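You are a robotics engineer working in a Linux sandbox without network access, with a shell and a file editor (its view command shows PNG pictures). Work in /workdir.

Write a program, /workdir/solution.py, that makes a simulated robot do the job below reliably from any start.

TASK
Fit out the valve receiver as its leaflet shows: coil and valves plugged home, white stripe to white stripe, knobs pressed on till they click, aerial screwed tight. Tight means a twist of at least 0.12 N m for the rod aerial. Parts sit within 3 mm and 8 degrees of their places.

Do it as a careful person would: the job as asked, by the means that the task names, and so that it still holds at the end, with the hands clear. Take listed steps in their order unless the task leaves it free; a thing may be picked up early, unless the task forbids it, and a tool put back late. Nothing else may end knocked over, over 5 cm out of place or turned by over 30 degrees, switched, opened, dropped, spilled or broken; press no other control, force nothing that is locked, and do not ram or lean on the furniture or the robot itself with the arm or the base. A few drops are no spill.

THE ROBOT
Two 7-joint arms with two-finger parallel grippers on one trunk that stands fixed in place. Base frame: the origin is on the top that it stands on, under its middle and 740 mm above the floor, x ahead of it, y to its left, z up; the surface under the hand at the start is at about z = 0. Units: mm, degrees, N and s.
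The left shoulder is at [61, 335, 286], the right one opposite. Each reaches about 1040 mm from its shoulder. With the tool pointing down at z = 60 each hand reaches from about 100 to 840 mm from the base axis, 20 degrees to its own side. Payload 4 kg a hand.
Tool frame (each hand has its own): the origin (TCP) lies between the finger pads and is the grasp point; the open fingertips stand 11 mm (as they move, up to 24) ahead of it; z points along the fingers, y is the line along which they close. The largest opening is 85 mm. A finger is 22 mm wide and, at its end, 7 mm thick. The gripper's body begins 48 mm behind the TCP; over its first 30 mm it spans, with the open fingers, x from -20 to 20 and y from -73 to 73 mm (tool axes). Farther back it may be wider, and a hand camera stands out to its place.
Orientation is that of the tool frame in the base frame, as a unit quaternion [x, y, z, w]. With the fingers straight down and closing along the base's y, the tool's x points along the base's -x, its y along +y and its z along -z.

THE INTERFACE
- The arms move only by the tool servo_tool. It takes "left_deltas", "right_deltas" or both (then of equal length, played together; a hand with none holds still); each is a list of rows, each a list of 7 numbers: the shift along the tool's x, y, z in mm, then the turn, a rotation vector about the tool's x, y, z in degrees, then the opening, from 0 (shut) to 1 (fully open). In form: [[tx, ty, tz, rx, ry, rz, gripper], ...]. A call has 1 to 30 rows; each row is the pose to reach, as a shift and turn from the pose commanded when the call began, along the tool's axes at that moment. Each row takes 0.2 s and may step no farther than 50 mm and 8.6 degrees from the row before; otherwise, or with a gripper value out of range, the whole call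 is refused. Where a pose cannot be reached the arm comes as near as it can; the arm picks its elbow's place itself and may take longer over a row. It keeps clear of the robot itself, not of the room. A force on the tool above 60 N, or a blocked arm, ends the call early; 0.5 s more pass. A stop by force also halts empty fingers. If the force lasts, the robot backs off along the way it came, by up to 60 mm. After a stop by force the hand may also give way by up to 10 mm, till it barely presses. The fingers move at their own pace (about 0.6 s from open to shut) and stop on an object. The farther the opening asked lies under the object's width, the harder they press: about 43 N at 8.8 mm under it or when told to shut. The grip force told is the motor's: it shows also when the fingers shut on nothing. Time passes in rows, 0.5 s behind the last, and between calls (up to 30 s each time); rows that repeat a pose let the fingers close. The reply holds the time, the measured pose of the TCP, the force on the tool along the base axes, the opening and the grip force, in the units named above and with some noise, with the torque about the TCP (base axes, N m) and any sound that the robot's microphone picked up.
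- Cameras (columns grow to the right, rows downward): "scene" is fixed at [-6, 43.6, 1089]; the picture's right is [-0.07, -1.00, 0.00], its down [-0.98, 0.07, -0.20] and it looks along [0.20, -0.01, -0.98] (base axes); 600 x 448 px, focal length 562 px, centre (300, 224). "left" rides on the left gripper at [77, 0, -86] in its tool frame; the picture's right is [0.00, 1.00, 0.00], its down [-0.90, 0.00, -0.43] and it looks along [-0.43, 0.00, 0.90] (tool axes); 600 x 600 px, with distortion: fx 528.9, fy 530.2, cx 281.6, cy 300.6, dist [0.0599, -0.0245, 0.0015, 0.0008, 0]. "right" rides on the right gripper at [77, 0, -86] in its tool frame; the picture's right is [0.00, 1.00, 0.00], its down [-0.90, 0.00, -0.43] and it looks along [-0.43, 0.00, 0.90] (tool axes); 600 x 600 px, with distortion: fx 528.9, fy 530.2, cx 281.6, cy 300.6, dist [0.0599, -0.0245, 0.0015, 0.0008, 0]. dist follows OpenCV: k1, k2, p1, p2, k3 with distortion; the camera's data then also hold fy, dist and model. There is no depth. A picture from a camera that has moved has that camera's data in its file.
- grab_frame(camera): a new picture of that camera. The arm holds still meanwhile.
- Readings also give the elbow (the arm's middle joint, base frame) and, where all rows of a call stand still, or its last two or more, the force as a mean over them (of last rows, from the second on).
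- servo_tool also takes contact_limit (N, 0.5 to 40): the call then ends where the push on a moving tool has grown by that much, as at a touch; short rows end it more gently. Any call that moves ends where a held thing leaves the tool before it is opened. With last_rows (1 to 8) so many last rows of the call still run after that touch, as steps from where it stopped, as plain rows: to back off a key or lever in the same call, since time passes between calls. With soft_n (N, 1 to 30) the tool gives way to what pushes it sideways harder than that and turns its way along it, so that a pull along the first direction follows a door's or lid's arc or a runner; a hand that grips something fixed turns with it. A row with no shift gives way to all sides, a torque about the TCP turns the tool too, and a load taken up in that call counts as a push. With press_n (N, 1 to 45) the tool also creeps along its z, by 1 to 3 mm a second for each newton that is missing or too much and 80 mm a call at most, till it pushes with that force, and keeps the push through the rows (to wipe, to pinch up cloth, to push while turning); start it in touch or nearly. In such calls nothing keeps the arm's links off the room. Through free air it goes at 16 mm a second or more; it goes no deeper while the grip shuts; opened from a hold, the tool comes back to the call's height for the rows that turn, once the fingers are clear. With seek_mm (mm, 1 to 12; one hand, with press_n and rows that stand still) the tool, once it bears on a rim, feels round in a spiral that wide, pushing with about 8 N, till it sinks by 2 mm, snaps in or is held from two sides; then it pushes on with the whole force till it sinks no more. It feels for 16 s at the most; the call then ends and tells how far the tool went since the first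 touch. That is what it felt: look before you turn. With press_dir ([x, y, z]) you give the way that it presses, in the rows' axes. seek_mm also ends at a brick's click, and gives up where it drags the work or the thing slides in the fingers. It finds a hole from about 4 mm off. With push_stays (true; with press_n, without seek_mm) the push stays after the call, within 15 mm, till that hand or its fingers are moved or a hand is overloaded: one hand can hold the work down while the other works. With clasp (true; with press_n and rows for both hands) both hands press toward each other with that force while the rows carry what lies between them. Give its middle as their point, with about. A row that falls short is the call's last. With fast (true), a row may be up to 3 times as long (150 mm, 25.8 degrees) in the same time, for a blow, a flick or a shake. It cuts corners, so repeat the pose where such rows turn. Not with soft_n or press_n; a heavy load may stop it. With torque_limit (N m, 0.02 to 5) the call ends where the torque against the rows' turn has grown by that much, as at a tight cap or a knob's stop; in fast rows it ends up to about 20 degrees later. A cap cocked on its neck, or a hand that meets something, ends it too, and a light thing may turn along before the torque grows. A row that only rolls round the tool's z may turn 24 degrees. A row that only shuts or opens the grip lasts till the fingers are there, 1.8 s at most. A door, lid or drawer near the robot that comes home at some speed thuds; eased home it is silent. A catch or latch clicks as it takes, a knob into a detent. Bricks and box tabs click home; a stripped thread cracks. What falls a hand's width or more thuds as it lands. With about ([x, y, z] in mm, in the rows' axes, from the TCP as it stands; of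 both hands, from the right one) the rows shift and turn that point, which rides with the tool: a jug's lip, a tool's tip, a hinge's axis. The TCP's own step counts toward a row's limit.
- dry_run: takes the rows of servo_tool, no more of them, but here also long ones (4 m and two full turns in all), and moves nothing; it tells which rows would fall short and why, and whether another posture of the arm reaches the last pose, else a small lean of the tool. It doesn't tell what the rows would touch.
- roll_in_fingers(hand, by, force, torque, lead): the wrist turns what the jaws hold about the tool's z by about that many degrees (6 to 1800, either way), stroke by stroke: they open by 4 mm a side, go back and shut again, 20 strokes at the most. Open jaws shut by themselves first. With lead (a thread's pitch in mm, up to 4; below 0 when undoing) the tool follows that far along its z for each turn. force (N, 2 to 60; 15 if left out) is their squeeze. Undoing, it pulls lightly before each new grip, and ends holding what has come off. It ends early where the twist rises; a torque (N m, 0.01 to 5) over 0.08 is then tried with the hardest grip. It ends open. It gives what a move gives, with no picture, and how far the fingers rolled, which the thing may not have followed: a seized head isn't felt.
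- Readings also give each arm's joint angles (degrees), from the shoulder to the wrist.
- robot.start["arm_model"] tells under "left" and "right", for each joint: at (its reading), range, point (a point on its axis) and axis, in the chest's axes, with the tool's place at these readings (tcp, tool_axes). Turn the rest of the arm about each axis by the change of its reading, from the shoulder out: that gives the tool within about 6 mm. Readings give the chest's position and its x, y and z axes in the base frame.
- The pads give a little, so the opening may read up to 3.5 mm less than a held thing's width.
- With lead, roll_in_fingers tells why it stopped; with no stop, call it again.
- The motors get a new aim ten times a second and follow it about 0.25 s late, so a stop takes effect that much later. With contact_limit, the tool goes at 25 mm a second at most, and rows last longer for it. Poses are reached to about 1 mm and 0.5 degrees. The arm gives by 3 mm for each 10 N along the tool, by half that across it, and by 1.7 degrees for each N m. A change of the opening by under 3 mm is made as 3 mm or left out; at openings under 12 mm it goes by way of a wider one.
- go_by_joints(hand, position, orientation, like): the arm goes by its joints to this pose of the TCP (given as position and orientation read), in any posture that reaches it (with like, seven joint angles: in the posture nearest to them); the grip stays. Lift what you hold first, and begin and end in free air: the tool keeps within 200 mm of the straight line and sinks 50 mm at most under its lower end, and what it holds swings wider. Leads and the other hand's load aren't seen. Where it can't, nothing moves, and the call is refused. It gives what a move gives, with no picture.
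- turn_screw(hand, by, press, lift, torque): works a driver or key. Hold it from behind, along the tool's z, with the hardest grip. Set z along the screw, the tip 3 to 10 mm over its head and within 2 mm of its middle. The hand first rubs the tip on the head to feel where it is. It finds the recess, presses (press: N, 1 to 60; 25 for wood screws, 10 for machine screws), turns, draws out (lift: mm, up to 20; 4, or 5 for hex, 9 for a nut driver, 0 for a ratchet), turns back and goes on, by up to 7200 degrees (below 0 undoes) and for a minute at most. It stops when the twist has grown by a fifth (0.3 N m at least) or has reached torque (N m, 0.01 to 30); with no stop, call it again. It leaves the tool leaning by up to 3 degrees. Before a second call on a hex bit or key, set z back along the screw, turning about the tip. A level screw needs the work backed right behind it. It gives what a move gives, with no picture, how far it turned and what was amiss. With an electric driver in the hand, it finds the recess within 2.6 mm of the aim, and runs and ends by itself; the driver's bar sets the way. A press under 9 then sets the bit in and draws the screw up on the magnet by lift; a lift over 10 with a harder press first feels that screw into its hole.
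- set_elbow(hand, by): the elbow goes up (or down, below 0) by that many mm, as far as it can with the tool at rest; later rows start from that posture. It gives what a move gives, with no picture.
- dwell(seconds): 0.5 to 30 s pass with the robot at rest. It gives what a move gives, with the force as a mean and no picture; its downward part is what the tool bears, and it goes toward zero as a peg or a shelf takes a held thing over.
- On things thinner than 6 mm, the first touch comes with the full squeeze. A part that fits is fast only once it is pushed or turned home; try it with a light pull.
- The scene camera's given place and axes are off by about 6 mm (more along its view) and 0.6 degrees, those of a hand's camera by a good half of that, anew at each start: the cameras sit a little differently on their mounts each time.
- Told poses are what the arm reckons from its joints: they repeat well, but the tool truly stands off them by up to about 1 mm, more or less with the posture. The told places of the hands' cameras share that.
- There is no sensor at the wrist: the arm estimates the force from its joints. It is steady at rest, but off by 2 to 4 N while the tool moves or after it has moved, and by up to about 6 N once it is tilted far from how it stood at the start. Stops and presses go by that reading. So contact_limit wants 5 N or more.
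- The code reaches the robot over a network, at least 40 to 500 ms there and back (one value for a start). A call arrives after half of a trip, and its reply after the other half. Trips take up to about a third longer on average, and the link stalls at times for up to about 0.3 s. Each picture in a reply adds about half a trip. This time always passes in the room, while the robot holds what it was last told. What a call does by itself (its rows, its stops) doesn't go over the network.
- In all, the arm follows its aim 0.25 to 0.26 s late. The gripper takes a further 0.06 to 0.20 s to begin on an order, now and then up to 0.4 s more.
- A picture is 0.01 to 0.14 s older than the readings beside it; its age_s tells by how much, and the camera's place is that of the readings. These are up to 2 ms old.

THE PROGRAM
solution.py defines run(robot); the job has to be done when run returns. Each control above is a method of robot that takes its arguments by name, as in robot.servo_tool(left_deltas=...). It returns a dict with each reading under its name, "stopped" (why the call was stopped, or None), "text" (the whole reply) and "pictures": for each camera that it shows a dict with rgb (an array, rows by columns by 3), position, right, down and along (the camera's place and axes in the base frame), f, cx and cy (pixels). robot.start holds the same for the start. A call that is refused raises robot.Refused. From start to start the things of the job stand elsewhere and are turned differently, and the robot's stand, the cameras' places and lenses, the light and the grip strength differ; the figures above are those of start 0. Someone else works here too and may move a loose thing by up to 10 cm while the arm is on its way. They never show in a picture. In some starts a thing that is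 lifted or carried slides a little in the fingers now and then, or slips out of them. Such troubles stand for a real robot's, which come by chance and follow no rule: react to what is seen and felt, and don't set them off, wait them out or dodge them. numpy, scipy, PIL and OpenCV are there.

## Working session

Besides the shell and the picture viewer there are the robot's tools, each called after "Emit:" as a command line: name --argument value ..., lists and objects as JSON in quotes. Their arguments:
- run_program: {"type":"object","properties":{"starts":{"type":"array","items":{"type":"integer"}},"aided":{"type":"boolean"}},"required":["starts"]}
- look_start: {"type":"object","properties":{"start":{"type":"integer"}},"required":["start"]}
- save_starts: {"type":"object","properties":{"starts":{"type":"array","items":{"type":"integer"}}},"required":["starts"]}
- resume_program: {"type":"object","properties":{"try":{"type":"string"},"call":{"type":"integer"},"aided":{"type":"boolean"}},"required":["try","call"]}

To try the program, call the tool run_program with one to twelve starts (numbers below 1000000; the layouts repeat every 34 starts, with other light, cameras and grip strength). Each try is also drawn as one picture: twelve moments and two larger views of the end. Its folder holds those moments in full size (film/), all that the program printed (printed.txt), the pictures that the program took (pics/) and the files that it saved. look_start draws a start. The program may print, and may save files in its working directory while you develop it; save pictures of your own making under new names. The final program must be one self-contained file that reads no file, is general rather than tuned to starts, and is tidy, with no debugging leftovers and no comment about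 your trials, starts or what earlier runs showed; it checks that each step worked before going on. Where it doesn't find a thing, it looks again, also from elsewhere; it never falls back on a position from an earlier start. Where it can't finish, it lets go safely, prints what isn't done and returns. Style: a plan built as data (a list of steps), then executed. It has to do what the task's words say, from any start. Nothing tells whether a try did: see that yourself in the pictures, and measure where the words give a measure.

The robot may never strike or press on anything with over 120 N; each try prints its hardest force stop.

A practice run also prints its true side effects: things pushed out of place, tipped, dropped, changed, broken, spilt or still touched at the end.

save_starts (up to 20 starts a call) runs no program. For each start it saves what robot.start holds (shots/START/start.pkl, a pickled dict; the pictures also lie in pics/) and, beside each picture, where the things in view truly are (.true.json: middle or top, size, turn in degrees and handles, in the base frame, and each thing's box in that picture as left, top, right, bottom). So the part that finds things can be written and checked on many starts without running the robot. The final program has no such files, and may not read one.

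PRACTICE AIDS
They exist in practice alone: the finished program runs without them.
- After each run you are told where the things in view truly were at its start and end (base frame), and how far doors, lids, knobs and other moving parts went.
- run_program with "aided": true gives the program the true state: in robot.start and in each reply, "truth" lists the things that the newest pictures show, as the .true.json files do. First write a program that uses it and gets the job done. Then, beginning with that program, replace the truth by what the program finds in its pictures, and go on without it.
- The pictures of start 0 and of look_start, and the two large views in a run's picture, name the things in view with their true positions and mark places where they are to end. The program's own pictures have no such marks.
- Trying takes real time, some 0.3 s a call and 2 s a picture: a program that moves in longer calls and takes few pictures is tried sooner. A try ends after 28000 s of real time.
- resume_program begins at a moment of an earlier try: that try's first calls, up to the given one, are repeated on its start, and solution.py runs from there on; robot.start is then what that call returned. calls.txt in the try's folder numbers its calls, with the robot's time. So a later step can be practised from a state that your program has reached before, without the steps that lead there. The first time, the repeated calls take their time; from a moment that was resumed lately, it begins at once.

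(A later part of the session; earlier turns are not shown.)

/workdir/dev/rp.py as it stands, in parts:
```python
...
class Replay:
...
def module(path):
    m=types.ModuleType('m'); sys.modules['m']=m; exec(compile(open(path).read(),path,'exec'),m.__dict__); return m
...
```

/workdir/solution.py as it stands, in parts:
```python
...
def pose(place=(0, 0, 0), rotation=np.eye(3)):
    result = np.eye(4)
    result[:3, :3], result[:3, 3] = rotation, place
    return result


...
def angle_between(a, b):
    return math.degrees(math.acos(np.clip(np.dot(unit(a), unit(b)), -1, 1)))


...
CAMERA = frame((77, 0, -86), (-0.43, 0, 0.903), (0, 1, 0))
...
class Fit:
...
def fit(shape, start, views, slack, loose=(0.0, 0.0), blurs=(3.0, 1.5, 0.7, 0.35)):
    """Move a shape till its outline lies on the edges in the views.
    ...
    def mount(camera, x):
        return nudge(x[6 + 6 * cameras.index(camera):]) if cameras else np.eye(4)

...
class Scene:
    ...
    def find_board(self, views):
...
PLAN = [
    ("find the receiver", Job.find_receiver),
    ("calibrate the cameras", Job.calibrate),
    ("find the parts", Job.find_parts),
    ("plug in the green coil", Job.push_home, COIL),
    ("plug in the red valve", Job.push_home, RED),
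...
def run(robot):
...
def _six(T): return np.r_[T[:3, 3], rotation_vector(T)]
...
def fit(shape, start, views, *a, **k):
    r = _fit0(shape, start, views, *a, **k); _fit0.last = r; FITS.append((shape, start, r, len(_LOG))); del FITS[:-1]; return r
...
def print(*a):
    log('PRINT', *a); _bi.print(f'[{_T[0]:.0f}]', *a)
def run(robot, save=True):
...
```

```bash
cd /workdir && cat tmp/t44.py && cat tmp/ed.py && cat dev/wrap.py && cat dev/mk.py && cat tmp/t25.py tmp/t33.py && cat dev/rp.py && cat dev/exp.py
```

```text
import sys; sys.path.insert(0,'dev')
from rp import *
m=module('dev/sol.py'); np.set_printoptions(suppress=True,precision=0,linewidth=200)
from scipy.spatial.transform import Rotation
D=[]
for f in sorted(glob.glob('runs/0[23][05]*/rec.pkl')):
    if 'start15' in f: continue
    r=pickle.load(open(f,'rb')); prev=r['start']
    arms={s:m.Arm(r['start']['arm_model'][s],np.array(r['start']['chest position'])) for s in ('left','right')}
    for i,(n,a,q) in enumerate(r['calls']):
        if isinstance(q,str) or 'left_elbow' not in q: continue
        if n=='servo_tool':
            s='left' if 'left_deltas' in a else 'right'
            j0,j1=np.array(prev[s+'_joint angles']),np.array(q[s+'_joint angles'])
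            if np.abs(j1-j0).max()>3: D.append((f[5:-8],i+1,arms[s],j0,j1))
        prev=q
def minnorm(arm,j0,goal,w=np.ones(7)):
    j=j0.copy(); T0=arm.forward(j0)[0]
    for sh in list(np.linspace(0,1,7)[1:])+[1,1]:
        g=m.between(T0,goal,sh); tool,p,ax=arm.forward(j)
        e=np.r_[(g-tool)[:3,3]/300,np.radians(m.rotation_vector(g@m.inverse(tool)))]
        J=np.hstack([np.cross(ax,tool[:3,3]-p)/300,ax]).T*w
        j=j+np.degrees(w*(J.T@np.linalg.solve(J@J.T+1e-4*np.eye(6),e)))
    return j
print(len(D)); out=[]
for name,n,arm,j0,j1 in D:
    goal,P,_=arm.forward(j1); a=arm.follow(goal,j0); b=minnorm(arm,j0,goal)
    out.append((np.linalg.norm(arm.forward(a)[1][3]-P[3]) if a is not None else 999,np.linalg.norm(arm.forward(b)[1][3]-P[3]),name,n,j0,j1,b,m.apart(arm.forward(j0)[0],goal)))
E=np.array([o[:2] for o in out]); print(np.percentile(E,[50,90,99,100],axis=0).T)
for o in sorted(out,key=lambda o:-o[1])[:14]: print(round(o[0]),round(o[1]),*o[2:7],np.array(o[7]))
import glob
def sub(old, new, count=1):
    hits = [f for f in sorted(glob.glob('/workdir/dev/s[0-9]_*.py')) + ['/workdir/dev/wrap.py'] if old in open(f).read()]
    assert len(hits) == 1, (hits, old[:80])
    s = open(hits[0]).read(); assert s.count(old) == count, (s.count(old), old[:80])
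    open(hits[0], 'w').write(s.replace(old, new))
def func(name, new, indent='    '):
    """replace a whole def"""
    import re
    pat = re.compile(rf'^{indent}def {name}\(.*?(?=^\n*{indent}(?:def |@|# )|^\n*[^\s]|\Z)', re.S | re.M)
    hits = [f for f in sorted(glob.glob('/workdir/dev/s[0-9]_*.py')) if pat.search(open(f).read())]
    assert len(hits) == 1, (hits, name)
    s = open(hits[0]).read(); assert len(pat.findall(s)) == 1, name
    m = pat.search(s); open(hits[0], 'w').write(s[:m.start()] + (new.strip('\n') + '\n' if new else '') + s[m.end():])


# ======================= DEV ONLY =======================
import pickle as _pk, time as _time, traceback as _tb, builtins as _bi
np.set_printoptions(suppress=True, precision=1, linewidth=200)
_LOG = []; _T = [0.0]; _DEPTH = [0]; _STOP_AFTER = globals().get('_STOP_AFTER')
def log(*a): _LOG.append(f"{_T[0]:6.1f} " + '  ' * _DEPTH[0] + ' '.join(str(x) for x in a))
def _six(T): return np.r_[T[:3, 3], rotation_vector(T)]
class _Rec:
    def __init__(s, robot):
        s.r = robot; s.start = robot.start; s.Refused = robot.Refused; s.calls = []; s.truth = {}
    def __getattr__(s, name):
        def call(**k):
            try: r = getattr(s.r, name)(**k)
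            except s.Refused as e:
                s.calls.append((name, k, str(e))); log('REFUSED', name, e); raise
            _T[0] = r.get('t', _T[0])
            q = dict(r); q['pictures'] = {c: {a: b for a, b in p.items() if a != 'rgb'} for c, p in r.get('pictures', {}).items()}
            s.calls.append((name, k, q))
            if name == 'dry_run': log(f'#{len(s.calls)} dry', r['text'][-90:])
            elif name != 'grab_frame':
                h = k.get('hand') or ('left' if 'left_deltas' in k else 'right')
                extra = [l[:110] for l in r['text'].split('\n') if not l.startswith(('left', 'right', 'chest', 't:'))]
                opts = {a: b for a, b in k.items() if a in ('contact_limit', 'press_n', 'seek_mm', 'by', 'torque_limit')}
                log(f'#{len(s.calls)}', name[:5], h[0], np.array(r[h + '_position']), 'J', np.round(r[h + '_joint angles']).astype(int), 'F', np.array(r[h + '_force']), 'w', r[h + '_grip_width'], r[h + '_gripper_force'], 'tz', r[h + '_ft_torque'][2], opts or '', *extra)
            else: log(f'#{len(s.calls)} pic', k['camera'])
            return r
        return call
def _trace(cls, name, after=None):
    f = getattr(cls, name)
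    def g(*a, **k):
        lab = ' '.join(getattr(x, 'name', None) or getattr(x, 'side', '') for x in a if isinstance(x, (Part, Hand)))
        if after is None: log('>', name, lab); _DEPTH[0] += 1
        try: r = f(*a, **k)
        except Trouble as e:
            if not getattr(e, 'seen', 0): e.seen = 1; log('TROUBLE', e)
            raise
        finally:
            if after is None: _DEPTH[0] -= 1
        if after: log(name, lab, after(r, *a))
        return r
    g.__name__ = name; setattr(cls, name, g)
_fit0 = fit
FITS = []
def fit(shape, start, views, *a, **k):
    r = _fit0(shape, start, views, *a, **k); _fit0.last = r; FITS.append((shape, start, r, len(_LOG))); del FITS[:-1]; return r
def _sc(part, S, V): return f"{judge(part, S.loose[part], S.clear_of_others(part, V))[0]:.2f} {S.loose[part][:3, 3]} {np.round(S.loose[part][:3, 2] * 100).astype(int)}" if part in S.loose else '-'
for _n in 'find_receiver calibrate find_parts find_again close_in pick_up put_down hand_over inspect line_up push_home plug_in press_on screw_on clear_hands recover set_on_stud run_down tighten check_seats press_down look_twice'.split():
    if hasattr(Job, _n): _trace(Job, _n)
_trace(Scene, 'find', lambda r, S, p, V, *a: f'{r} ' + _sc(p, S, V))
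_trace(Scene, 'confirm', lambda r, S, p, V: f'{r} ' + _sc(p, S, V))
_trace(Scene, 'find_cabinet', lambda r, S, V: f'{r} {_six(S.cabinet) if r else 0}')
_trace(Scene, 'confirm_cabinet', lambda r, S, V: f'{_fit0.last.support:.2f} {_six(S.cabinet)}')
_trace(Job, 'choose_grasp', lambda g, J, p, *a: f'{g.hand.side} cost {g.cost:.0f} {"" if g.shove is None else (g.shove, g.rolls)} w {g.width:.0f}/{g.opening:.0f} at {g.tool[:3, 3]} lean {angle_between(g.tool[:3, 2], -UP):.0f} on part {(inverse(J.scene.loose[p]) @ g.tool)[:3, 3]}')
_trace(Job, 'check_hold', lambda r, J, h, *a: f'{h.hold[:3, 3]} {np.round(h.hold[:3, 2] * 100, 1)}')
_trace(Job, 'standing_proud', lambda r, J, h: _six(inverse(J.scene.seat(h.part)) @ h.pose @ h.hold))
def _slip(r, J, h, view, before):
    now = _fit0.last; old, new = (f.views[0].sees(f.pose[None, :3, 3])[0] for f in (before, now))
    return f'{np.linalg.norm(new - old):.1f} {now.support:.2f} {before.support:.2f}'
_trace(Job, 'check_slip', _slip)
_trace(Hand, 'ease_off', lambda r, h, d: f'fingertip height {(inverse(h.scene.cabinet) @ h.pose)[2, 3] - fingertip(h.width):.1f}')
_trace(Job, 'inspect', lambda r, J, h: f'{h.hold[:3, 3]} {np.round(h.hold[:3, 2] * 100, 1)}')
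_sa0 = stripe_azimuth
def stripe_azimuth(*a):
    r = _sa0(*a); log('stripe', r); return r
PLAN[:] = [(n, getattr(Job, a.__name__), *r) for n, a, *r in PLAN]
if _STOP_AFTER: del PLAN[_STOP_AFTER:]
#EXP
_run0 = run; _init0 = Job.__init__; JOB = []
def _init(s, r): _init0(s, r); JOB.append(s)
Job.__init__ = _init
def print(*a):
    log('PRINT', *a); _bi.print(f'[{_T[0]:.0f}]', *a)
def run(robot, save=True):
    rec = _Rec(robot); t0 = _time.process_time()
    try: _run0(rec)
    except Exception: print(_tb.format_exc()[-900:])
    finally:
        if save:
            open('log.txt', 'w').write('\n'.join(_LOG))
            st = dict(robot.start); st['pictures'] = {}
            S = JOB[0].scene
            _pk.dump(dict(start=st, calls=rec.calls, scene=(S.board, S.leaflet, S.cabinet, {p.name: T for p, T in S.loose.items()}), mounts=[h.mount for h in JOB[0].hands]), open('rec.pkl', 'wb'))
        _bi.print(f'cpu {_time.process_time() - t0:.0f} t {_T[0]:.0f}')
import glob,sys
src=''.join(open(f).read() for f in sorted(glob.glob('/workdir/dev/s[0-9]_*.py')))
open('/workdir/dev/sol.py','w').write(src)
mode=sys.argv[1] if len(sys.argv)>1 else ''
wrap=open('/workdir/dev/wrap.py').read()
if len(sys.argv)>2: wrap=wrap.replace('#EXP\n',open('/workdir/dev/exp.py').read()+open(sys.argv[2]).read())
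dev=src+wrap
open('/workdir/dev/soldev.py','w').write(dev)
if mode=='dev': open('/workdir/solution.py','w').write(dev)
if mode=='final': open('/workdir/solution.py','w').write(src)
import sys,time,pickle; sys.path.insert(0,'dev')
from lay import *
from sol import *
KEY=dict(zip(PARTS,'coil red gold silver clear cream orange aerial'.split()))
class R: pass
def make(s):
    d=layout(s); r=R(); r.start=pickle.load(open(f'shots/{s}/start.pkl','rb')); J=Job(r); S=J.scene
    S.board=shift(*d['board']['centre'][:2])@turn(z=d['board']['yaw']+90)
    S.leaflet=shift(*d['leaf']['centre'][:2])@turn(z=d['leaf']['yaw']+90)@shift(-97)
    S.cabinet=shift(*d['cab']['centre'][:2],d['cab']['centre'][2]+39)@turn(z=d['cab']['yaw'])
    for p in PARTS:
        t=d.get(KEY[p])
        if not t: continue
        T=pose(t['centre']) if t['tilt']<30 else frame(t['centre'],heading(t['yaw']+float(__import__('os').environ.get('FLIP',-90))),UP)
        S.loose[p]=T@shift(z=-(p.length-12*(p.kind=='valve'))/2)
    for h in J.hands:
        h.joints=h.arm.posture(h.rests()[0]); h.pose=h.aim=h.rests()[0]
    return J
if __name__=='__main__':
  for s in map(int,sys.argv[1:]):
    J=make(s); S=J.scene; o=f'{s}'
    for p in PARTS:
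        if p in S.loose:
            try:
                g=J.choose_grasp(p); G=inverse(S.loose[p])@g.tool
                h=g.hand if upright(S.loose[p]) else g.hand.other
                o+=f' | {p.name[:3]} {g.hand.side[0]}{g.cost:.0f}'+('' if g.shove is None else 'S')+('' if h in J.fitters(p) and (upright(S.loose[p]) or G[2,3]<p.waist+12) else '*')
            except Trouble as e: o+=f' | {p.name[:3]} NONE'; h=J.fitters(p)[0]
        else: o+=f' | {p.name[:3]} ?'; h=J.fitters(p)[0]
        S.loose.pop(p,None); bad=0
        for az in range(0,360,30):
            G,w=crown_grip(p,az); tool=S.seat(p)@G
            try:
                roomiest(h,[tool],w+12,p,LINE_UP)
                if clearance(placed(hand_balls(round(w+12)),[shift(z=k)@tool for k in (0,40,100)]),MAST+h.arm.base()+h.other.arm.base()).min()<8: bad+=1
            except Trouble: bad+=1
        if bad: o+=f' !{bad}'
        S.seated.append(p)
    print(o,flush=True)
import sys; sys.path.insert(0,'tmp')
from t25 import *
np.set_printoptions(precision=0,suppress=True)
s=int(sys.argv[1]); J=make(s); S=J.scene; p=next(p for p in PARTS if p.name.startswith(sys.argv[2]))
for q in PARTS[:PARTS.index(p)]: S.loose.pop(q); S.seated.append(q)
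for k in range(7):
    t=time.time(); g=J.choose_grasp(p); T=S.loose[p]
    print(s,p.name,T[:3,3],T[:3,2]*100,g.hand.side,round(float(g.cost)),'at',g.tool[:3,3],'lean',round(angle_between(g.tool[:3,2],-UP)),(inverse(T)@g.tool)[:3,3],g.shove,g.rolls,f'{time.time()-t:.1f}s')
    if g.shove is None: break
    S.loose[p]=pose(g.shove/2 if g.rolls else g.shove-SHOVE_GAP*unit(g.shove))@T
"""offline replay: exec(open) the run's own solution.py (or current dev source) against its recorded replies"""
import sys,pickle,glob,cv2,numpy as np,types,os
sys.path.insert(0,'/workdir/dev'); sys.path.insert(0,'/workdir/tmp')
from mont import mont
class Refused(Exception): pass
class End(BaseException): pass
class Replay:
    Refused=Refused
    def __init__(s,d,upto=None):
        s.d=d; r=pickle.load(open(d+'/rec.pkl','rb')); s.start=r['start']; s.calls=r['calls']; s.n=0; s.upto=upto or len(s.calls)
        s.files=sorted((f for f in glob.glob(d+'/pics/*.png') if not os.path.basename(f).startswith('000_')),key=lambda f:int(os.path.basename(f).split('_')[0])); s.k=0
    def __getattr__(s,name):
        def call(**k):
            if s.n>=s.upto: raise End
            n,a,r=s.calls[s.n]; s.n+=1
            if n!=name: print('DIVERGED at',s.n,n,name); raise End
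            if isinstance(r,str): raise Refused(r)
            r=dict(r); r['pictures']={c:dict(p) for c,p in r['pictures'].items()}
            for c,p in r['pictures'].items():
                p['rgb']=cv2.imread(s.files[s.k])[...,::-1]; s.k+=1
            return r
        return call
def module(path):
    m=types.ModuleType('m'); sys.modules['m']=m; exec(compile(open(path).read(),path,'exec'),m.__dict__); return m
def draw(m,shape,T,v,size=300,half=75,text=''):
    L=v.at(m.inverse(T)@v.pose); P,D=shape.edges(L.pose[:3,3]); uv,ok=L.sees(P)
    c0=np.array([[0,0,shape.middle]]); c=L.sees(c0)[0][0]; h=half*v.focal[0]/np.linalg.norm(L.pose[:3,3]-c0); s=size/2/h
    im=cv2.warpAffine(v.rgb[...,::-1].astype(np.uint8),np.array([[s,0,size/2-s*c[0]],[0,s,size/2-s*c[1]]]),(size,size),flags=cv2.INTER_CUBIC)
    for u,o in zip((uv-c)*s+size/2,ok): cv2.circle(im,(int(u[0]*8),int(u[1]*8)),3,(0,255,0) if o else (0,0,255),-1,cv2.LINE_AA,3)
    cv2.putText(im,text,(3,12),0,0.42,(0,255,255),1)
    return im
def fits(d,upto=None,keep=lambda n,shape,fn:True):
    """replays and returns the module and all fits as (call number, caller, shape, start, result, views)"""
    m=module(d+'/solution.py'); R=Replay(d,upto); out=[]; f0=m._fit0
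    def f(shape,start,views,*a,**k):
        r=f0(shape,start,views,*a,**k); fr=sys._getframe(2); names=[]
        while fr and len(names)<4: names.append(fr.f_code.co_name); fr=fr.f_back
        fn='<'.join(names)
        if keep(R.n,shape,fn): out.append((R.n,fn,shape,start,r,views))
        return r
    m._fit0=f; m._bi=types.SimpleNamespace(print=lambda *a:None)
    try: m.run(R,save=False)
    except End: pass
    return m,out
if __name__=='__main__':
    d=sys.argv[1]; ns=[int(x) for x in sys.argv[2].split(',')]; name=sys.argv[3]; half=float(sys.argv[4]) if len(sys.argv)>4 else 70
    m,F=fits(d,max(ns),lambda n,s,fn:n in ns and name in getattr(s,'name','cab') and '_sc' not in fn)
    ims=[]
    for n in ns:
        c=[f for f in F if f[0]==n]
        if c:
            f=c[-1] if 'check_hold' not in c[-1][1] else max(c,key=lambda f:f[4].support)
            ims+=[draw(m,f[2],f[4].pose,v,400,half,f'#{n} {f[1][:24]} {f[4].support:.2f}') for v in f[4].views[-4:]]
    mont(ims,min(4,len(ims)),'/workdir/tmp/a.png')
import os as _os, re as _re
_m = _re.search(r'start(\d+)', _os.getcwd()); _S = int(_m[1]) if _m else globals().get('_FORCE_S', -1)
def x_creep(job, part):
    hand = job.fetch(part)
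    for _ in range(2):
        job.inspect(hand); hand.other.park(); hand.park()
def x_flip(job, part):
    global right_way_round
    hand = job.fetch(part); keep = right_way_round
    right_way_round = lambda part, place, views: place
    try:
        hand.hold = part.turned_over(hand.hold); job.hand_over(hand); hand.withdraw(0); job.put_down(hand.other)
    finally: right_way_round = keep
    del job.scene.loose[part]
def x_drop(job, part, where=None):
    while job.holder(part) is None: job.pick_up(part)
    hand = job.holder(part)
    if where is not None:
        hand.other.park(); p = where(job.scene); hand.travel(hand.raised(pose(np.r_[p[:2], 100] - apply(hand.pose, (0, 0, 0)) * (1, 1, 1)) @ hand.pose, p[2]))
    hand.release(30); hand.withdraw(0); job.left.robot.dwell(seconds=2)
def _plan(*steps): PLAN[3:] = [('x', *s) for s in steps]
P = Job.push_home
```

```bash
cd /workdir && ls runs | tail -30; df -h . | tail -1; grep -h -n "Trouble" runs/030_start19/log.txt | head -20; cat tmp/L
```

```text
025_start30
025_start6
025_start7
025_start9
026_start5
027_start10
027_start13
027_start17
027_start29
027_start30
027_start4
027_start8
027_start9
028_start10
029_start10
029_start13
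029_start17
029_start9
030_start11
030_start12
030_start14
030_start15
030_start16
030_start18
030_start19
030_start20
030_start21
030_start4
030_start5
030_start8
/dev/vda        252G  3.0G   79G   4% /
199: 303.1 PRINT Trouble: the red valve has shifted in the right hand.
222: 349.3 PRINT Trouble: the red valve has shifted in the right hand.
246: 396.3 PRINT Trouble: the red valve has shifted in the right hand.
396: 587.0 PRINT Trouble: the gold valve has shifted in the left hand.
513: 741.6 PRINT Trouble: the silver valve has shifted in the right hand.
620: 883.0 PRINT Trouble: the clear valve has shifted in the right hand.
906:1190.9 PRINT Trouble: the rod aerial does not sit on its stud.
940:1243.0 PRINT Trouble: the rod aerial does not sit on its stud.
974:1294.9 PRINT Trouble: the rod aerial does not sit on its stud.
#!/bin/bash
# L run start t0 t1 [width]
awk -v a=$3 -v b=$4 '$1>=a && $1<=b' /workdir/runs/$1_start$2/log.txt | sed -E 's/ +/ /g; s/\[ /[/g; s/ \]/]/g; s/contact_limit/cl/; s/stopped in row.*as was asked.*/STOP/' | cut -c1-${5:-140}
```

```bash
cd /workdir && tmp/L 030 19 1130 1360 170 | grep -v "pic\|go_by" | head -90
```

```text
1131.7 #562 servo r [270.7 -347.1 245.1] J [-7 -9 -2 127 0 62 -160] F [-0.9 1. 0.6] w 25.9 0.0 tz 0.01 
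1132.8 #563 servo r [270.3 -347.8 187.6] J [-7 -3 -2 135 0 48 -161] F [-0.5 -1.2 1.2] w 25.9 0.0 tz 0.09 
1132.8 confirm_cabinet 0.74 [364.4 -104. 90.2 -0.5 0.1 -90.6]
1132.8 confirm rod aerial True 0.62 [270.6 -347.9 28.2] [0 0 100]
1132.8 confirm rod aerial True 0.61 [270.6 -347.9 28.2] [0 0 100]
1132.8 choose_grasp rod aerial right cost 5 w 5/25 at [270.7 -347.6 128.1] lean 0 on part [0. 0. 99.9]
1135.1 #565 servo r [270.3 -347.8 187.7] J [-7 -3 -2 135 0 48 -161] F [-0.4 -1.1 1.2] w 25.9 0.0 tz 0.09 
1138.3 #566 servo r [270.5 -347.6 127.8] J [-7 6 -2 142 1 32 -162] F [-0.6 0.4 1.4] w 25.9 0.0 tz 0.16 {'cl': 8}
1139.5 #567 servo r [270.6 -347.6 127.8] J [-7 6 -2 142 1 32 -162] F [-0.4 0.3 1.4] w 7.6 41.7 tz 0.15 
1141.0 #568 servo r [270.7 -347.6 153.1] J [-7 2 -2 139 0 39 -161] F [-1. 0. -0.8] w 7.6 42.3 tz 0.01 
1142.8 #569 servo r [270. -347.9 320.3] J [-8 -13 -2 115 0 78 -160] F [-1.1 0. -0.7] w 7.2 21.2 tz 0.01 
1142.8 > line_up right
1142.8 > inspect right
1147.3 #571 servo l [343. 317. 329.7] J [10 -3 7 106 0 78 0] F [-1.3 -1.3 -0.7] w 84.8 0.0 tz 0.13 
1169.0 inspect right [0.5 0.1 103.5] [-0.2 -0.1 -100.]
1182.0 check_slip right 1.6 0.60 0.62
1182.0 confirm_cabinet 0.78 [365. -103. 90.3 -0.5 0.2 -90.5]
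1183.4 #585 servo r [323.7 -226.5 225.6] J [16 3 -6 120 0 58 3] F [0.8 -1.5 -0.7] w 7.2 42.2 tz 0.02 
1183.4 check_slip right 1.6 0.59 0.62
1183.4 confirm_cabinet 0.73 [364.7 -103.4 90.3 -0.5 0.2 -90.6]
1184.5 #587 servo r [322.8 -227.1 209.4] J [16 4 -6 122 1 54 2] F [-1.2 0.5 1.2] w 7.2 41.8 tz 0.0 
1188.3 #588 servo r [321.7 -227.2 187.7] J [16 7 -6 124 1 50 2] F [-3.1 -2.5 3.1] w 7.2 42.2 tz 0.06 {'cl': 5.0} STOP
1189.3 #589 servo r [321.7 -227.1 187.7] J [16 7 -6 124 1 50 2] F [-3.3 -2.3 2.3] w 7.2 42.8 tz 0.09 {'cl': 5.0} STOP
1189.3 standing_proud right [0.5 -1.3 2.2 0.1 -0.1 -80.1]
1190.9 #590 servo r [323.3 -227.3 217.4] J [16 4 -6 121 0 56 2] F [-0.3 -0.9 -0.7] w 7.2 42.2 tz 0.02 
1190.9 TROUBLE the rod aerial does not sit on its stud
1190.9 PRINT Trouble: the rod aerial does not sit on its stud.
1190.9 > recover 
1192.5 #591 servo r [322.8 -226.8 324.1] J [15 -3 -6 106 0 77 3] F [-0.4 -0.1 -1.4] w 7.2 41.9 tz -0.03 
1192.5 > screw_on rod aerial
1192.5 > set_on_stud rod aerial
1192.5 > line_up right
1192.5 > inspect right
1222.2 inspect right [1.5 -0. 103.3] [-1.1 0.1 -100.]
1234.2 check_slip right 0.2 0.63 0.59
1234.2 confirm_cabinet 0.78 [365.1 -103.2 90.5 -0.5 0.3 -90.6]
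1235.5 #606 servo r [323.3 -227. 225.3] J [14 4 -8 119 1 58 2] F [0.1 -0.7 1.1] w 7.2 42.4 tz 0.0 
1235.5 check_slip right 0.3 0.63 0.59
1235.5 confirm_cabinet 0.78 [364.8 -103.2 90.6 -0.4 0.4 -90.6]
1236.7 #608 servo r [322.9 -227.3 209.4] J [14 5 -8 121 1 55 2] F [0. 0.2 1.1] w 7.2 41.7 tz 0.11 
1240.4 #609 servo r [321.5 -227.1 187.7] J [14 7 -8 124 1 50 1] F [-2.5 -1.2 -3.5] w 7.2 41.9 tz 0.18 {'cl': 5.0} STOP
1241.4 #610 servo r [321.6 -227.1 187.7] J [14 7 -8 124 1 50 1] F [-4.2 -1.6 -1.8] w 7.2 42.5 tz 0.06 {'cl': 5.0} STOP
1241.4 standing_proud right [0.6 -1.7 2.4 -0. -0.2 -80.1]
1243.0 #611 servo r [323.1 -226.8 219.] J [14 4 -8 120 1 57 2] F [-0.4 1.7 -1.6] w 7.2 42.4 tz -0.07 
1243.0 TROUBLE the rod aerial does not sit on its stud
1243.0 PRINT Trouble: the rod aerial does not sit on its stud.
1243.0 > recover 
1244.3 #612 servo r [322.3 -227.1 322.7] J [13 -2 -8 106 0 78 4] F [0.6 0.1 -0.6] w 7.2 42.7 tz -0.06 
1244.3 > screw_on rod aerial
1244.3 > set_on_stud rod aerial
1244.3 > line_up right
1244.3 > inspect right
1274.1 inspect right [2.9 0.2 103.2] [-2.3 -0.2 -100.]
1286.1 check_slip right 1.4 0.61 0.59
1286.1 confirm_cabinet 0.80 [365. -103.4 90.7 -0.4 0.4 -90.7]
1287.5 #627 servo r [323. -227.4 225.2] J [13 4 -8 119 0 59 3] F [0. 0.5 0.2] w 7.2 41.9 tz -0.01 
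1287.5 check_slip right 1.2 0.58 0.59
1287.5 confirm_cabinet 0.75 [364.7 -103.5 90.7 -0.4 0.4 -90.7]
1288.6 #629 servo r [322.3 -227.8 209.1] J [13 6 -8 121 0 56 3] F [-0.4 0.4 1.] w 7.2 41.9 tz 0.09 
1292.3 #630 servo r [321.2 -227.2 187.6] J [13 8 -8 123 1 51 2] F [-4.1 0.8 1.2] w 7.2 42.0 tz -0.01 {'cl': 5.0} STOP
1293.4 #631 servo r [321.1 -227.1 187.6] J [14 8 -8 123 1 51 2] F [0.1 -0.2 0.3] w 7.2 42.3 tz -0.02 {'cl': 5.0} STOP
1293.4 standing_proud right [-0.2 -1.9 2.3 -0.2 -0.1 -79.8]
1294.9 #632 servo r [322.2 -227.2 218.5] J [13 4 -8 120 0 57 2] F [-0.4 1.4 -0.7] w 7.2 42.3 tz 0.06 
1294.9 TROUBLE the rod aerial does not sit on its stud
1294.9 PRINT Trouble: the rod aerial does not sit on its stud.
1294.9 > recover 
1296.5 #633 servo r [321.2 -227. 323.7] J [13 -2 -8 105 0 78 4] F [-0.5 0.9 -0.7] w 7.2 42.6 tz 0.05 
1296.5 > screw_on rod aerial
1296.5 > set_on_stud rod aerial
1296.5 > line_up right
1296.5 > inspect right
1326.3 inspect right [4.1 0.6 103.] [-3.4 -0.5 -99.9]
1338.3 check_slip right 0.2 0.65 0.58
1338.3 confirm_cabinet 0.79 [365. -103.3 90.7 -0.3 0.4 -90.7]
1339.6 #648 servo r [322.3 -226.7 224.9] J [14 4 -7 118 0 59 3] F [-0.3 -0.4 1.] w 7.2 42.2 tz 0.11 
1339.6 check_slip right 0.9 0.56 0.58
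1339.6 confirm_cabinet 0.81 [364.8 -103.3 90.6 -0.3 0.4 -90.7]
1340.8 #650 servo r [321.8 -227.1 208.7] J [20 6 -1 121 0 56 3] F [0.1 0. 0.2] w 7.2 41.8 tz 0.05 
1344.5 #651 servo r [320.6 -227.2 187.5] J [20 8 -1 123 0 52 3] F [-1. -0.6 -2.3] w 7.2 41.7 tz 0.03 {'cl': 5.0} STOP
1345.4 #652 servo r [320.7 -227.2 187.5] J [20 8 -1 123 0 52 3] F [-2.5 -1.2 -1.1] w 7.2 42.2 tz -0.02 {'cl': 5.0} STOP
1345.4 standing_proud right [0.5 -2.2 2.6 -0.1 -0.3 -80.1]
1346.5 #653 servo r [322.1 -226.7 188.2] J [20 8 -1 123 0 51 3] F [0.7 0. 1.2] w 24.8 0.2 tz 0.02 
1347.8 #654 servo r [321.4 -227.6 245.8] J [20 2 -1 116 0 63 3] F [-0.3 0.5 0.3] w 24.8 0.0 tz -0.07 
1348.5 #655 servo r [321.5 -227.6 245.6] J [20 2 -1 116 0 63 3] F [-0.2 0.5 0.2] w 24.8 0.1 tz -0.07 
1349.8 > run_down right rod aerial
1351.4 #657 servo r [323.2 -227.3 186.4] J [20 7 -1 125 0 49 -6] F [0.4 -0.1 -0.1] w 24.8 0.0 tz 0.11 
```

```bash
cd /workdir && for f in runs/0[123]*/log.txt; do awk -v f=$f '/> set_on_stud/{s=1} s&&/standing_proud/{gsub(/ +/," "); print f, $0; s=0}' $f; done | cut -c6-110; tmp/L 030 19 1349 1500 190 | grep -v "pic\|go_by" | head -40
```

```text
019_start4/log.txt  887.6 standing_proud right [ 0.3 0. 6.7 0.2 -0.2 130. ]
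019_start5/log.txt  860.9 standing_proud right [ -0.1 0.1 6. -0.3 -0.1 -179.8]
023_start1/log.txt  965.1 standing_proud right [-0.4 0.2 7. -0.1 0.1 49.8]
023_start17/log.txt 1817.1 standing_proud right [ 1. -0.7 4.1 0.4 0. -179.7]
023_start2/log.txt 1441.6 standing_proud right [ -0.4 -0. 15.8 0.1 0.1 -159.8]
023_start2/log.txt 1534.9 standing_proud right [ -0.2 -0.5 5.8 -0.4 -0.3 -160.2]
023_start9/log.txt  894.5 standing_proud right [ 0.2 -0.1 5.9 0.2 0. 119.8]
025_start1/log.txt  875.4 standing_proud right [-0.6 0.2 6.8 -0.2 0.2 20. ]
025_start13/log.txt 1155.8 standing_proud right [-0.3 -0.5 6.9 -0.2 0.2 69.8]
025_start17/log.txt 1341.8 standing_proud right [ 0.2 -1. 5.4 0.2 0.1 -179.7]
025_start3/log.txt 1029.1 standing_proud right [ -0.3 -0.1 5.7 -0.1 -0.2 -140.2]
025_start6/log.txt  948.4 standing_proud right [ 0.5 -0.4 6. 0.1 -0. -70.1]
025_start7/log.txt  898.1 standing_proud right [ -0.1 0.8 6.3 0. -0.2 150.1]
025_start9/log.txt  910.8 standing_proud right [ -0.3 -0.2 6.9 0.1 0.1 119.8]
026_start5/log.txt  239.9 standing_proud right [ 0.9 -0.4 5.5 -0. 0.2 160. ]
030_start12/log.txt 1028.1 standing_proud right [ -0.6 0.3 7.7 -0.4 0.2 -130.1]
030_start14/log.txt  981.2 standing_proud right [ 2.3 -1.8 5.4 -0.3 -0.3 -70.3]
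030_start16/log.txt  919.3 standing_proud right [ 1.1 -0.4 8.3 -0.2 0.3 140. ]
030_start18/log.txt  972.0 standing_proud right [ -0.1 -0.5 6.4 0.1 -0.3 -150.2]
030_start19/log.txt 1189.3 standing_proud right [ 0.5 -1.3 2.2 0.1 -0.1 -80.1]
030_start19/log.txt 1241.4 standing_proud right [ 0.6 -1.7 2.4 -0. -0.2 -80.1]
030_start19/log.txt 1293.4 standing_proud right [ -0.2 -1.9 2.3 -0.2 -0.1 -79.8]
030_start19/log.txt 1345.4 standing_proud right [ 0.5 -2.2 2.6 -0.1 -0.3 -80.1]
030_start20/log.txt 1027.1 standing_proud right [ 0.5 -0.5 6.9 0.3 -0. -179.9]
030_start21/log.txt 1202.7 standing_proud right [ 0.2 -0.1 5.1 -0. 0.1 -149.9]
030_start4/log.txt 1004.9 standing_proud right [ 0.2 -0.2 5.7 0.1 -0.1 -80.1]
030_start5/log.txt  987.8 standing_proud right [ 1.1 -0.5 5.8 0.3 -0.3 -179.8]
030_start8/log.txt  975.5 standing_proud right [-0.2 -0. 5.6 0.4 -0.1 50. ]
1349.8 > run_down right rod aerial
1351.4 #657 servo r [323.2 -227.3 186.4] J [20 7 -1 125 0 49 -6] F [0.4 -0.1 -0.1] w 24.8 0.0 tz 0.11 
1384.1 #658 roll_ r [321.6 -226.7 185.2] J [16 7 -5 125 1 48 -8] F [0.5 -0.5 -0.4] w 14.0 0.1 tz 0.1 {'by': 360} fingers rolled: 360.0 strokes: 4
1385.1 #659 servo r [323.2 -227.4 185.9] J [16 7 -5 124 1 49 -7] F [0.3 0.5 -0.2] w 14.0 0.1 tz 0.07 
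1417.8 #660 roll_ r [321.8 -226.7 184.6] J [14 7 -8 124 1 49 -8] F [-0.3 0.1 -1.1] w 14.0 0.1 tz 0.06 {'by': 360} fingers rolled: 360.0 strokes: 4
1418.8 #661 servo r [323.2 -227.2 184.6] J [14 7 -7 125 1 49 -8] F [1.1 0.2 0.] w 14.0 0.1 tz 0.09 
1451.7 #662 roll_ r [321.7 -227.1 183.2] J [13 7 -9 125 1 48 -8] F [0.4 0.8 0.4] w 14.0 0.1 tz 0.04 {'by': 360} fingers rolled: 360.0 strokes: 4
1452.6 #663 servo r [322.6 -226.4 184.1] J [13 7 -9 125 1 49 -8] F [0.7 -0.4 1.] w 14.0 0.0 tz 0.07 
1486.0 #664 roll_ r [322.1 -226.8 182.9] J [12 7 -10 125 1 48 -8] F [1.9 0.9 -0.5] w 14.0 0.1 tz 0.08 {'by': 360} fingers rolled: 360.0 strokes: 4
1486.9 #665 servo r [322.1 -226.8 182.9] J [12 7 -10 125 1 48 -8] F [1.9 0.7 -0.6] w 14.0 0.0 tz 0.07 
```

```bash
cd /workdir && for f in runs/030*/log.txt runs/025*/log.txt; do echo -n "$f "; grep "confirm_cabinet" $f | sed 's/\[/ /' | awk '{z[NR]=$6} END{n=asort(z); print z[1], z[int(n/4)], z[int(n/2)], z[int(3*n/4)], z[n]}' 2>/dev/null || grep "confirm_cabinet" $f | sed 's/\[/ /' | awk '{print $6}' | sort -n | awk '{z[NR]=$1} END{n=NR; print z[1], z[int(n/4)], z[int(n/2)], z[int(3*n/4)], z[n]}'; done
```

```text
runs/030_start11/log.txt 88.2 88.8 89. 89.1 89.5
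runs/030_start12/log.txt 87.8 88.2 88.5 88.7 89.
runs/030_start14/log.txt 87.1 88.3 88.5 88.7 89.
runs/030_start15/log.txt 85.5 85.6 85.7 85.8 86.1
runs/030_start16/log.txt 87.5 87.9 88.1 88.3 90.1
runs/030_start18/log.txt 84.7 85.4 85.6 86. 86.6
runs/030_start19/log.txt 88.3 90. 90.3 90.4 90.9
runs/030_start20/log.txt 86.7 87.5 87.8 88.1 88.4
runs/030_start21/log.txt 87.7 88.9 89.4 89.6 90.
runs/030_start4/log.txt 88.8 89.4 89.6 89.8 90.6
runs/030_start5/log.txt 88.1 88.4 88.5 88.6 88.9
runs/030_start8/log.txt 85.9 86.4 86.7 87.1 87.4
runs/025_start0/log.txt 87.2 87.3 87.7 87.9 88.1
runs/025_start1/log.txt 88.7 89.2 89.4 89.7 90.
runs/025_start10/log.txt 88.8 88.9 89. 89.2 89.4
runs/025_start13/log.txt 88.2 88.6 88.9 89. 89.3
runs/025_start17/log.txt 88.5 89.2 89.4 89.6 90.5
runs/025_start2/log.txt 85.8 87.1 87.3 87.5 87.9
runs/025_start29/log.txt 84.7 86.4 86.6 86.9 88.
runs/025_start3/log.txt 85.7 85.9 86.1 86.5 87.1
runs/025_start30/log.txt 91.3 91.3 91.4 91.5 91.6
runs/025_start6/log.txt 87.4 88. 88.5 88.8 89.7
runs/025_start7/log.txt 88.7 88.9 89. 89.5 89.8
runs/025_start9/log.txt 87.7 88.7 88.8 89. 89.2
```

```bash
cd /workdir && cp -r dev tmp/dev_bak6 && cat > tmp/t45.py <<'EOF'
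import sys; sys.path.insert(0,'dev')
from rp import *
np.set_printoptions(suppress=True,precision=2,linewidth=200)
for d in sys.argv[1:]:
    m=module(d+'/solution.py'); R=Replay(d); m._bi=types.SimpleNamespace(print=lambda *a:None)
    del m.PLAN[2:]
    try: m.run(R,save=False)
    except End: pass
    J=m.JOB[0]; S=J.scene; S.find_board(J.overview)
    o=[]
    for V in (J.overview,[v for v in J.overview if v.camera=='left'],[v for v in J.overview if v.camera=='right']):
        f=m.fit(m.BOARD,S.board,V,(3,3,4,0.1,0.1,1),(0,0),(2,1,0.5)); o.append(f'{f.pose[2,3]:5.1f} ({f.support:.2f})')
    for v in J.overview:
        f=m.fit(m.BOARD,S.board,[v],(3,3,4,0.2,0.2,1),(0,0),(2,1,0.5)); o.append(f'{f.pose[2,3]:5.1f}')
    np.set_printoptions(suppress=True,precision=1,linewidth=200)
    print(d[5:],m._six(S.cabinet)[2].round(1),round(m.angle_between(S.cabinet[:3,2],m.UP),1),*o,[np.round(m.CAMERA[:3,:3]@h.mount[:3,3],1) for h in J.hands],flush=True)
EOF
(python tmp/t45.py runs/030_start{4,5,8,11,12,14} > tmp/o1.txt 2>&1 &  python tmp/t45.py runs/030_start{15,16,18,19,20,21} > tmp/o2.txt 2>&1; wait); cat tmp/o1.txt tmp/o2.txt
```

```text
030_start4 89.4 0.1   1.0 (0.71)   0.7 (0.74)   1.1 (0.76)   0.3   0.3  -0.0   0.3 [array([ 1.7,  0.8, -1.5]), array([-0.3,  2.1, -2.6])]
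030_start5 88.5 0.0  -0.7 (0.82)  -0.4 (0.89)  -0.5 (0.77)  -0.7  -0.3  -0.9  -0.5 [array([-4.4,  2.6,  1.8]), array([-1.4, -0.5,  5.3])]
030_start8 86.6 0.9   0.2 (0.80)  -0.0 (0.81)   0.6 (0.82)   0.8  -0.1  -0.0  -0.1 [array([-0.2,  0.1,  3.8]), array([-0.8, -0.6, -3.3])]
030_start11 89.3 0.2   0.9 (0.81)   0.9 (0.83)   1.3 (0.75)   1.0   0.4   0.3   0.9 [array([-0.2,  0.8, -1.4]), array([ 3.9,  6.2, -4.6])]
030_start12 88.3 0.2   0.2 (0.65)  -0.4 (0.78)   1.8 (0.62)   0.4  -0.9  -1.2  -0.6 [array([-0.4,  2.2, -3.5]), array([-5.9, -0.9,  2. ])]
030_start14 88.8 0.1   0.3 (0.85)   0.3 (0.88)   0.4 (0.88)  -0.1   0.2  -0.0  -0.3 [array([ 3.6, -0.6, -1.8]), array([-2.4,  2.2,  1. ])]
030_start15 85.2 1.1  -1.3 (0.74)  -0.6 (0.79)  -1.9 (0.80)  -1.2  -1.8  -1.4  -1.8 [array([-1.4,  4.8, -3.7]), array([ 3.7, -2.3,  0.1])]
030_start16 88.3 0.2  -0.8 (0.88)  -0.4 (0.85)  -1.1 (0.91)  -0.1  -1.1  -0.9  -0.8 [array([-0.3,  3.9, -2. ]), array([-1.1,  1.8,  5.6])]
030_start18 85.8 0.8  -0.6 (0.68)   0.6 (0.63)  -0.3 (0.73)   0.1  -0.1  -0.3  -1.3 [array([-3.4, -0.5,  4.7]), array([2.6, 0.3, 0.8])]
030_start19 90.1 0.2   1.6 (0.67)   0.3 (0.59)   1.1 (0.92)   1.1   1.6   1.2   1.5 [array([ 1.6,  2. , -8. ]), array([-1.6,  0.1,  8.7])]
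030_start20 87.9 0.2  -0.6 (0.73)  -0.9 (0.76)   0.0 (0.73)  -0.2  -1.0  -1.0  -1.0 [array([ 5.1, -2.4, -7.2]), array([-1.1, -1.8,  2.3])]
030_start21 89.1 0.2   0.2 (0.76)   0.9 (0.81)  -0.6 (0.69)   0.7   0.2   0.3  -0.2 [array([-3.6, -2.5, -3.4]), array([-4.5,  1.5,  4.6])]
```

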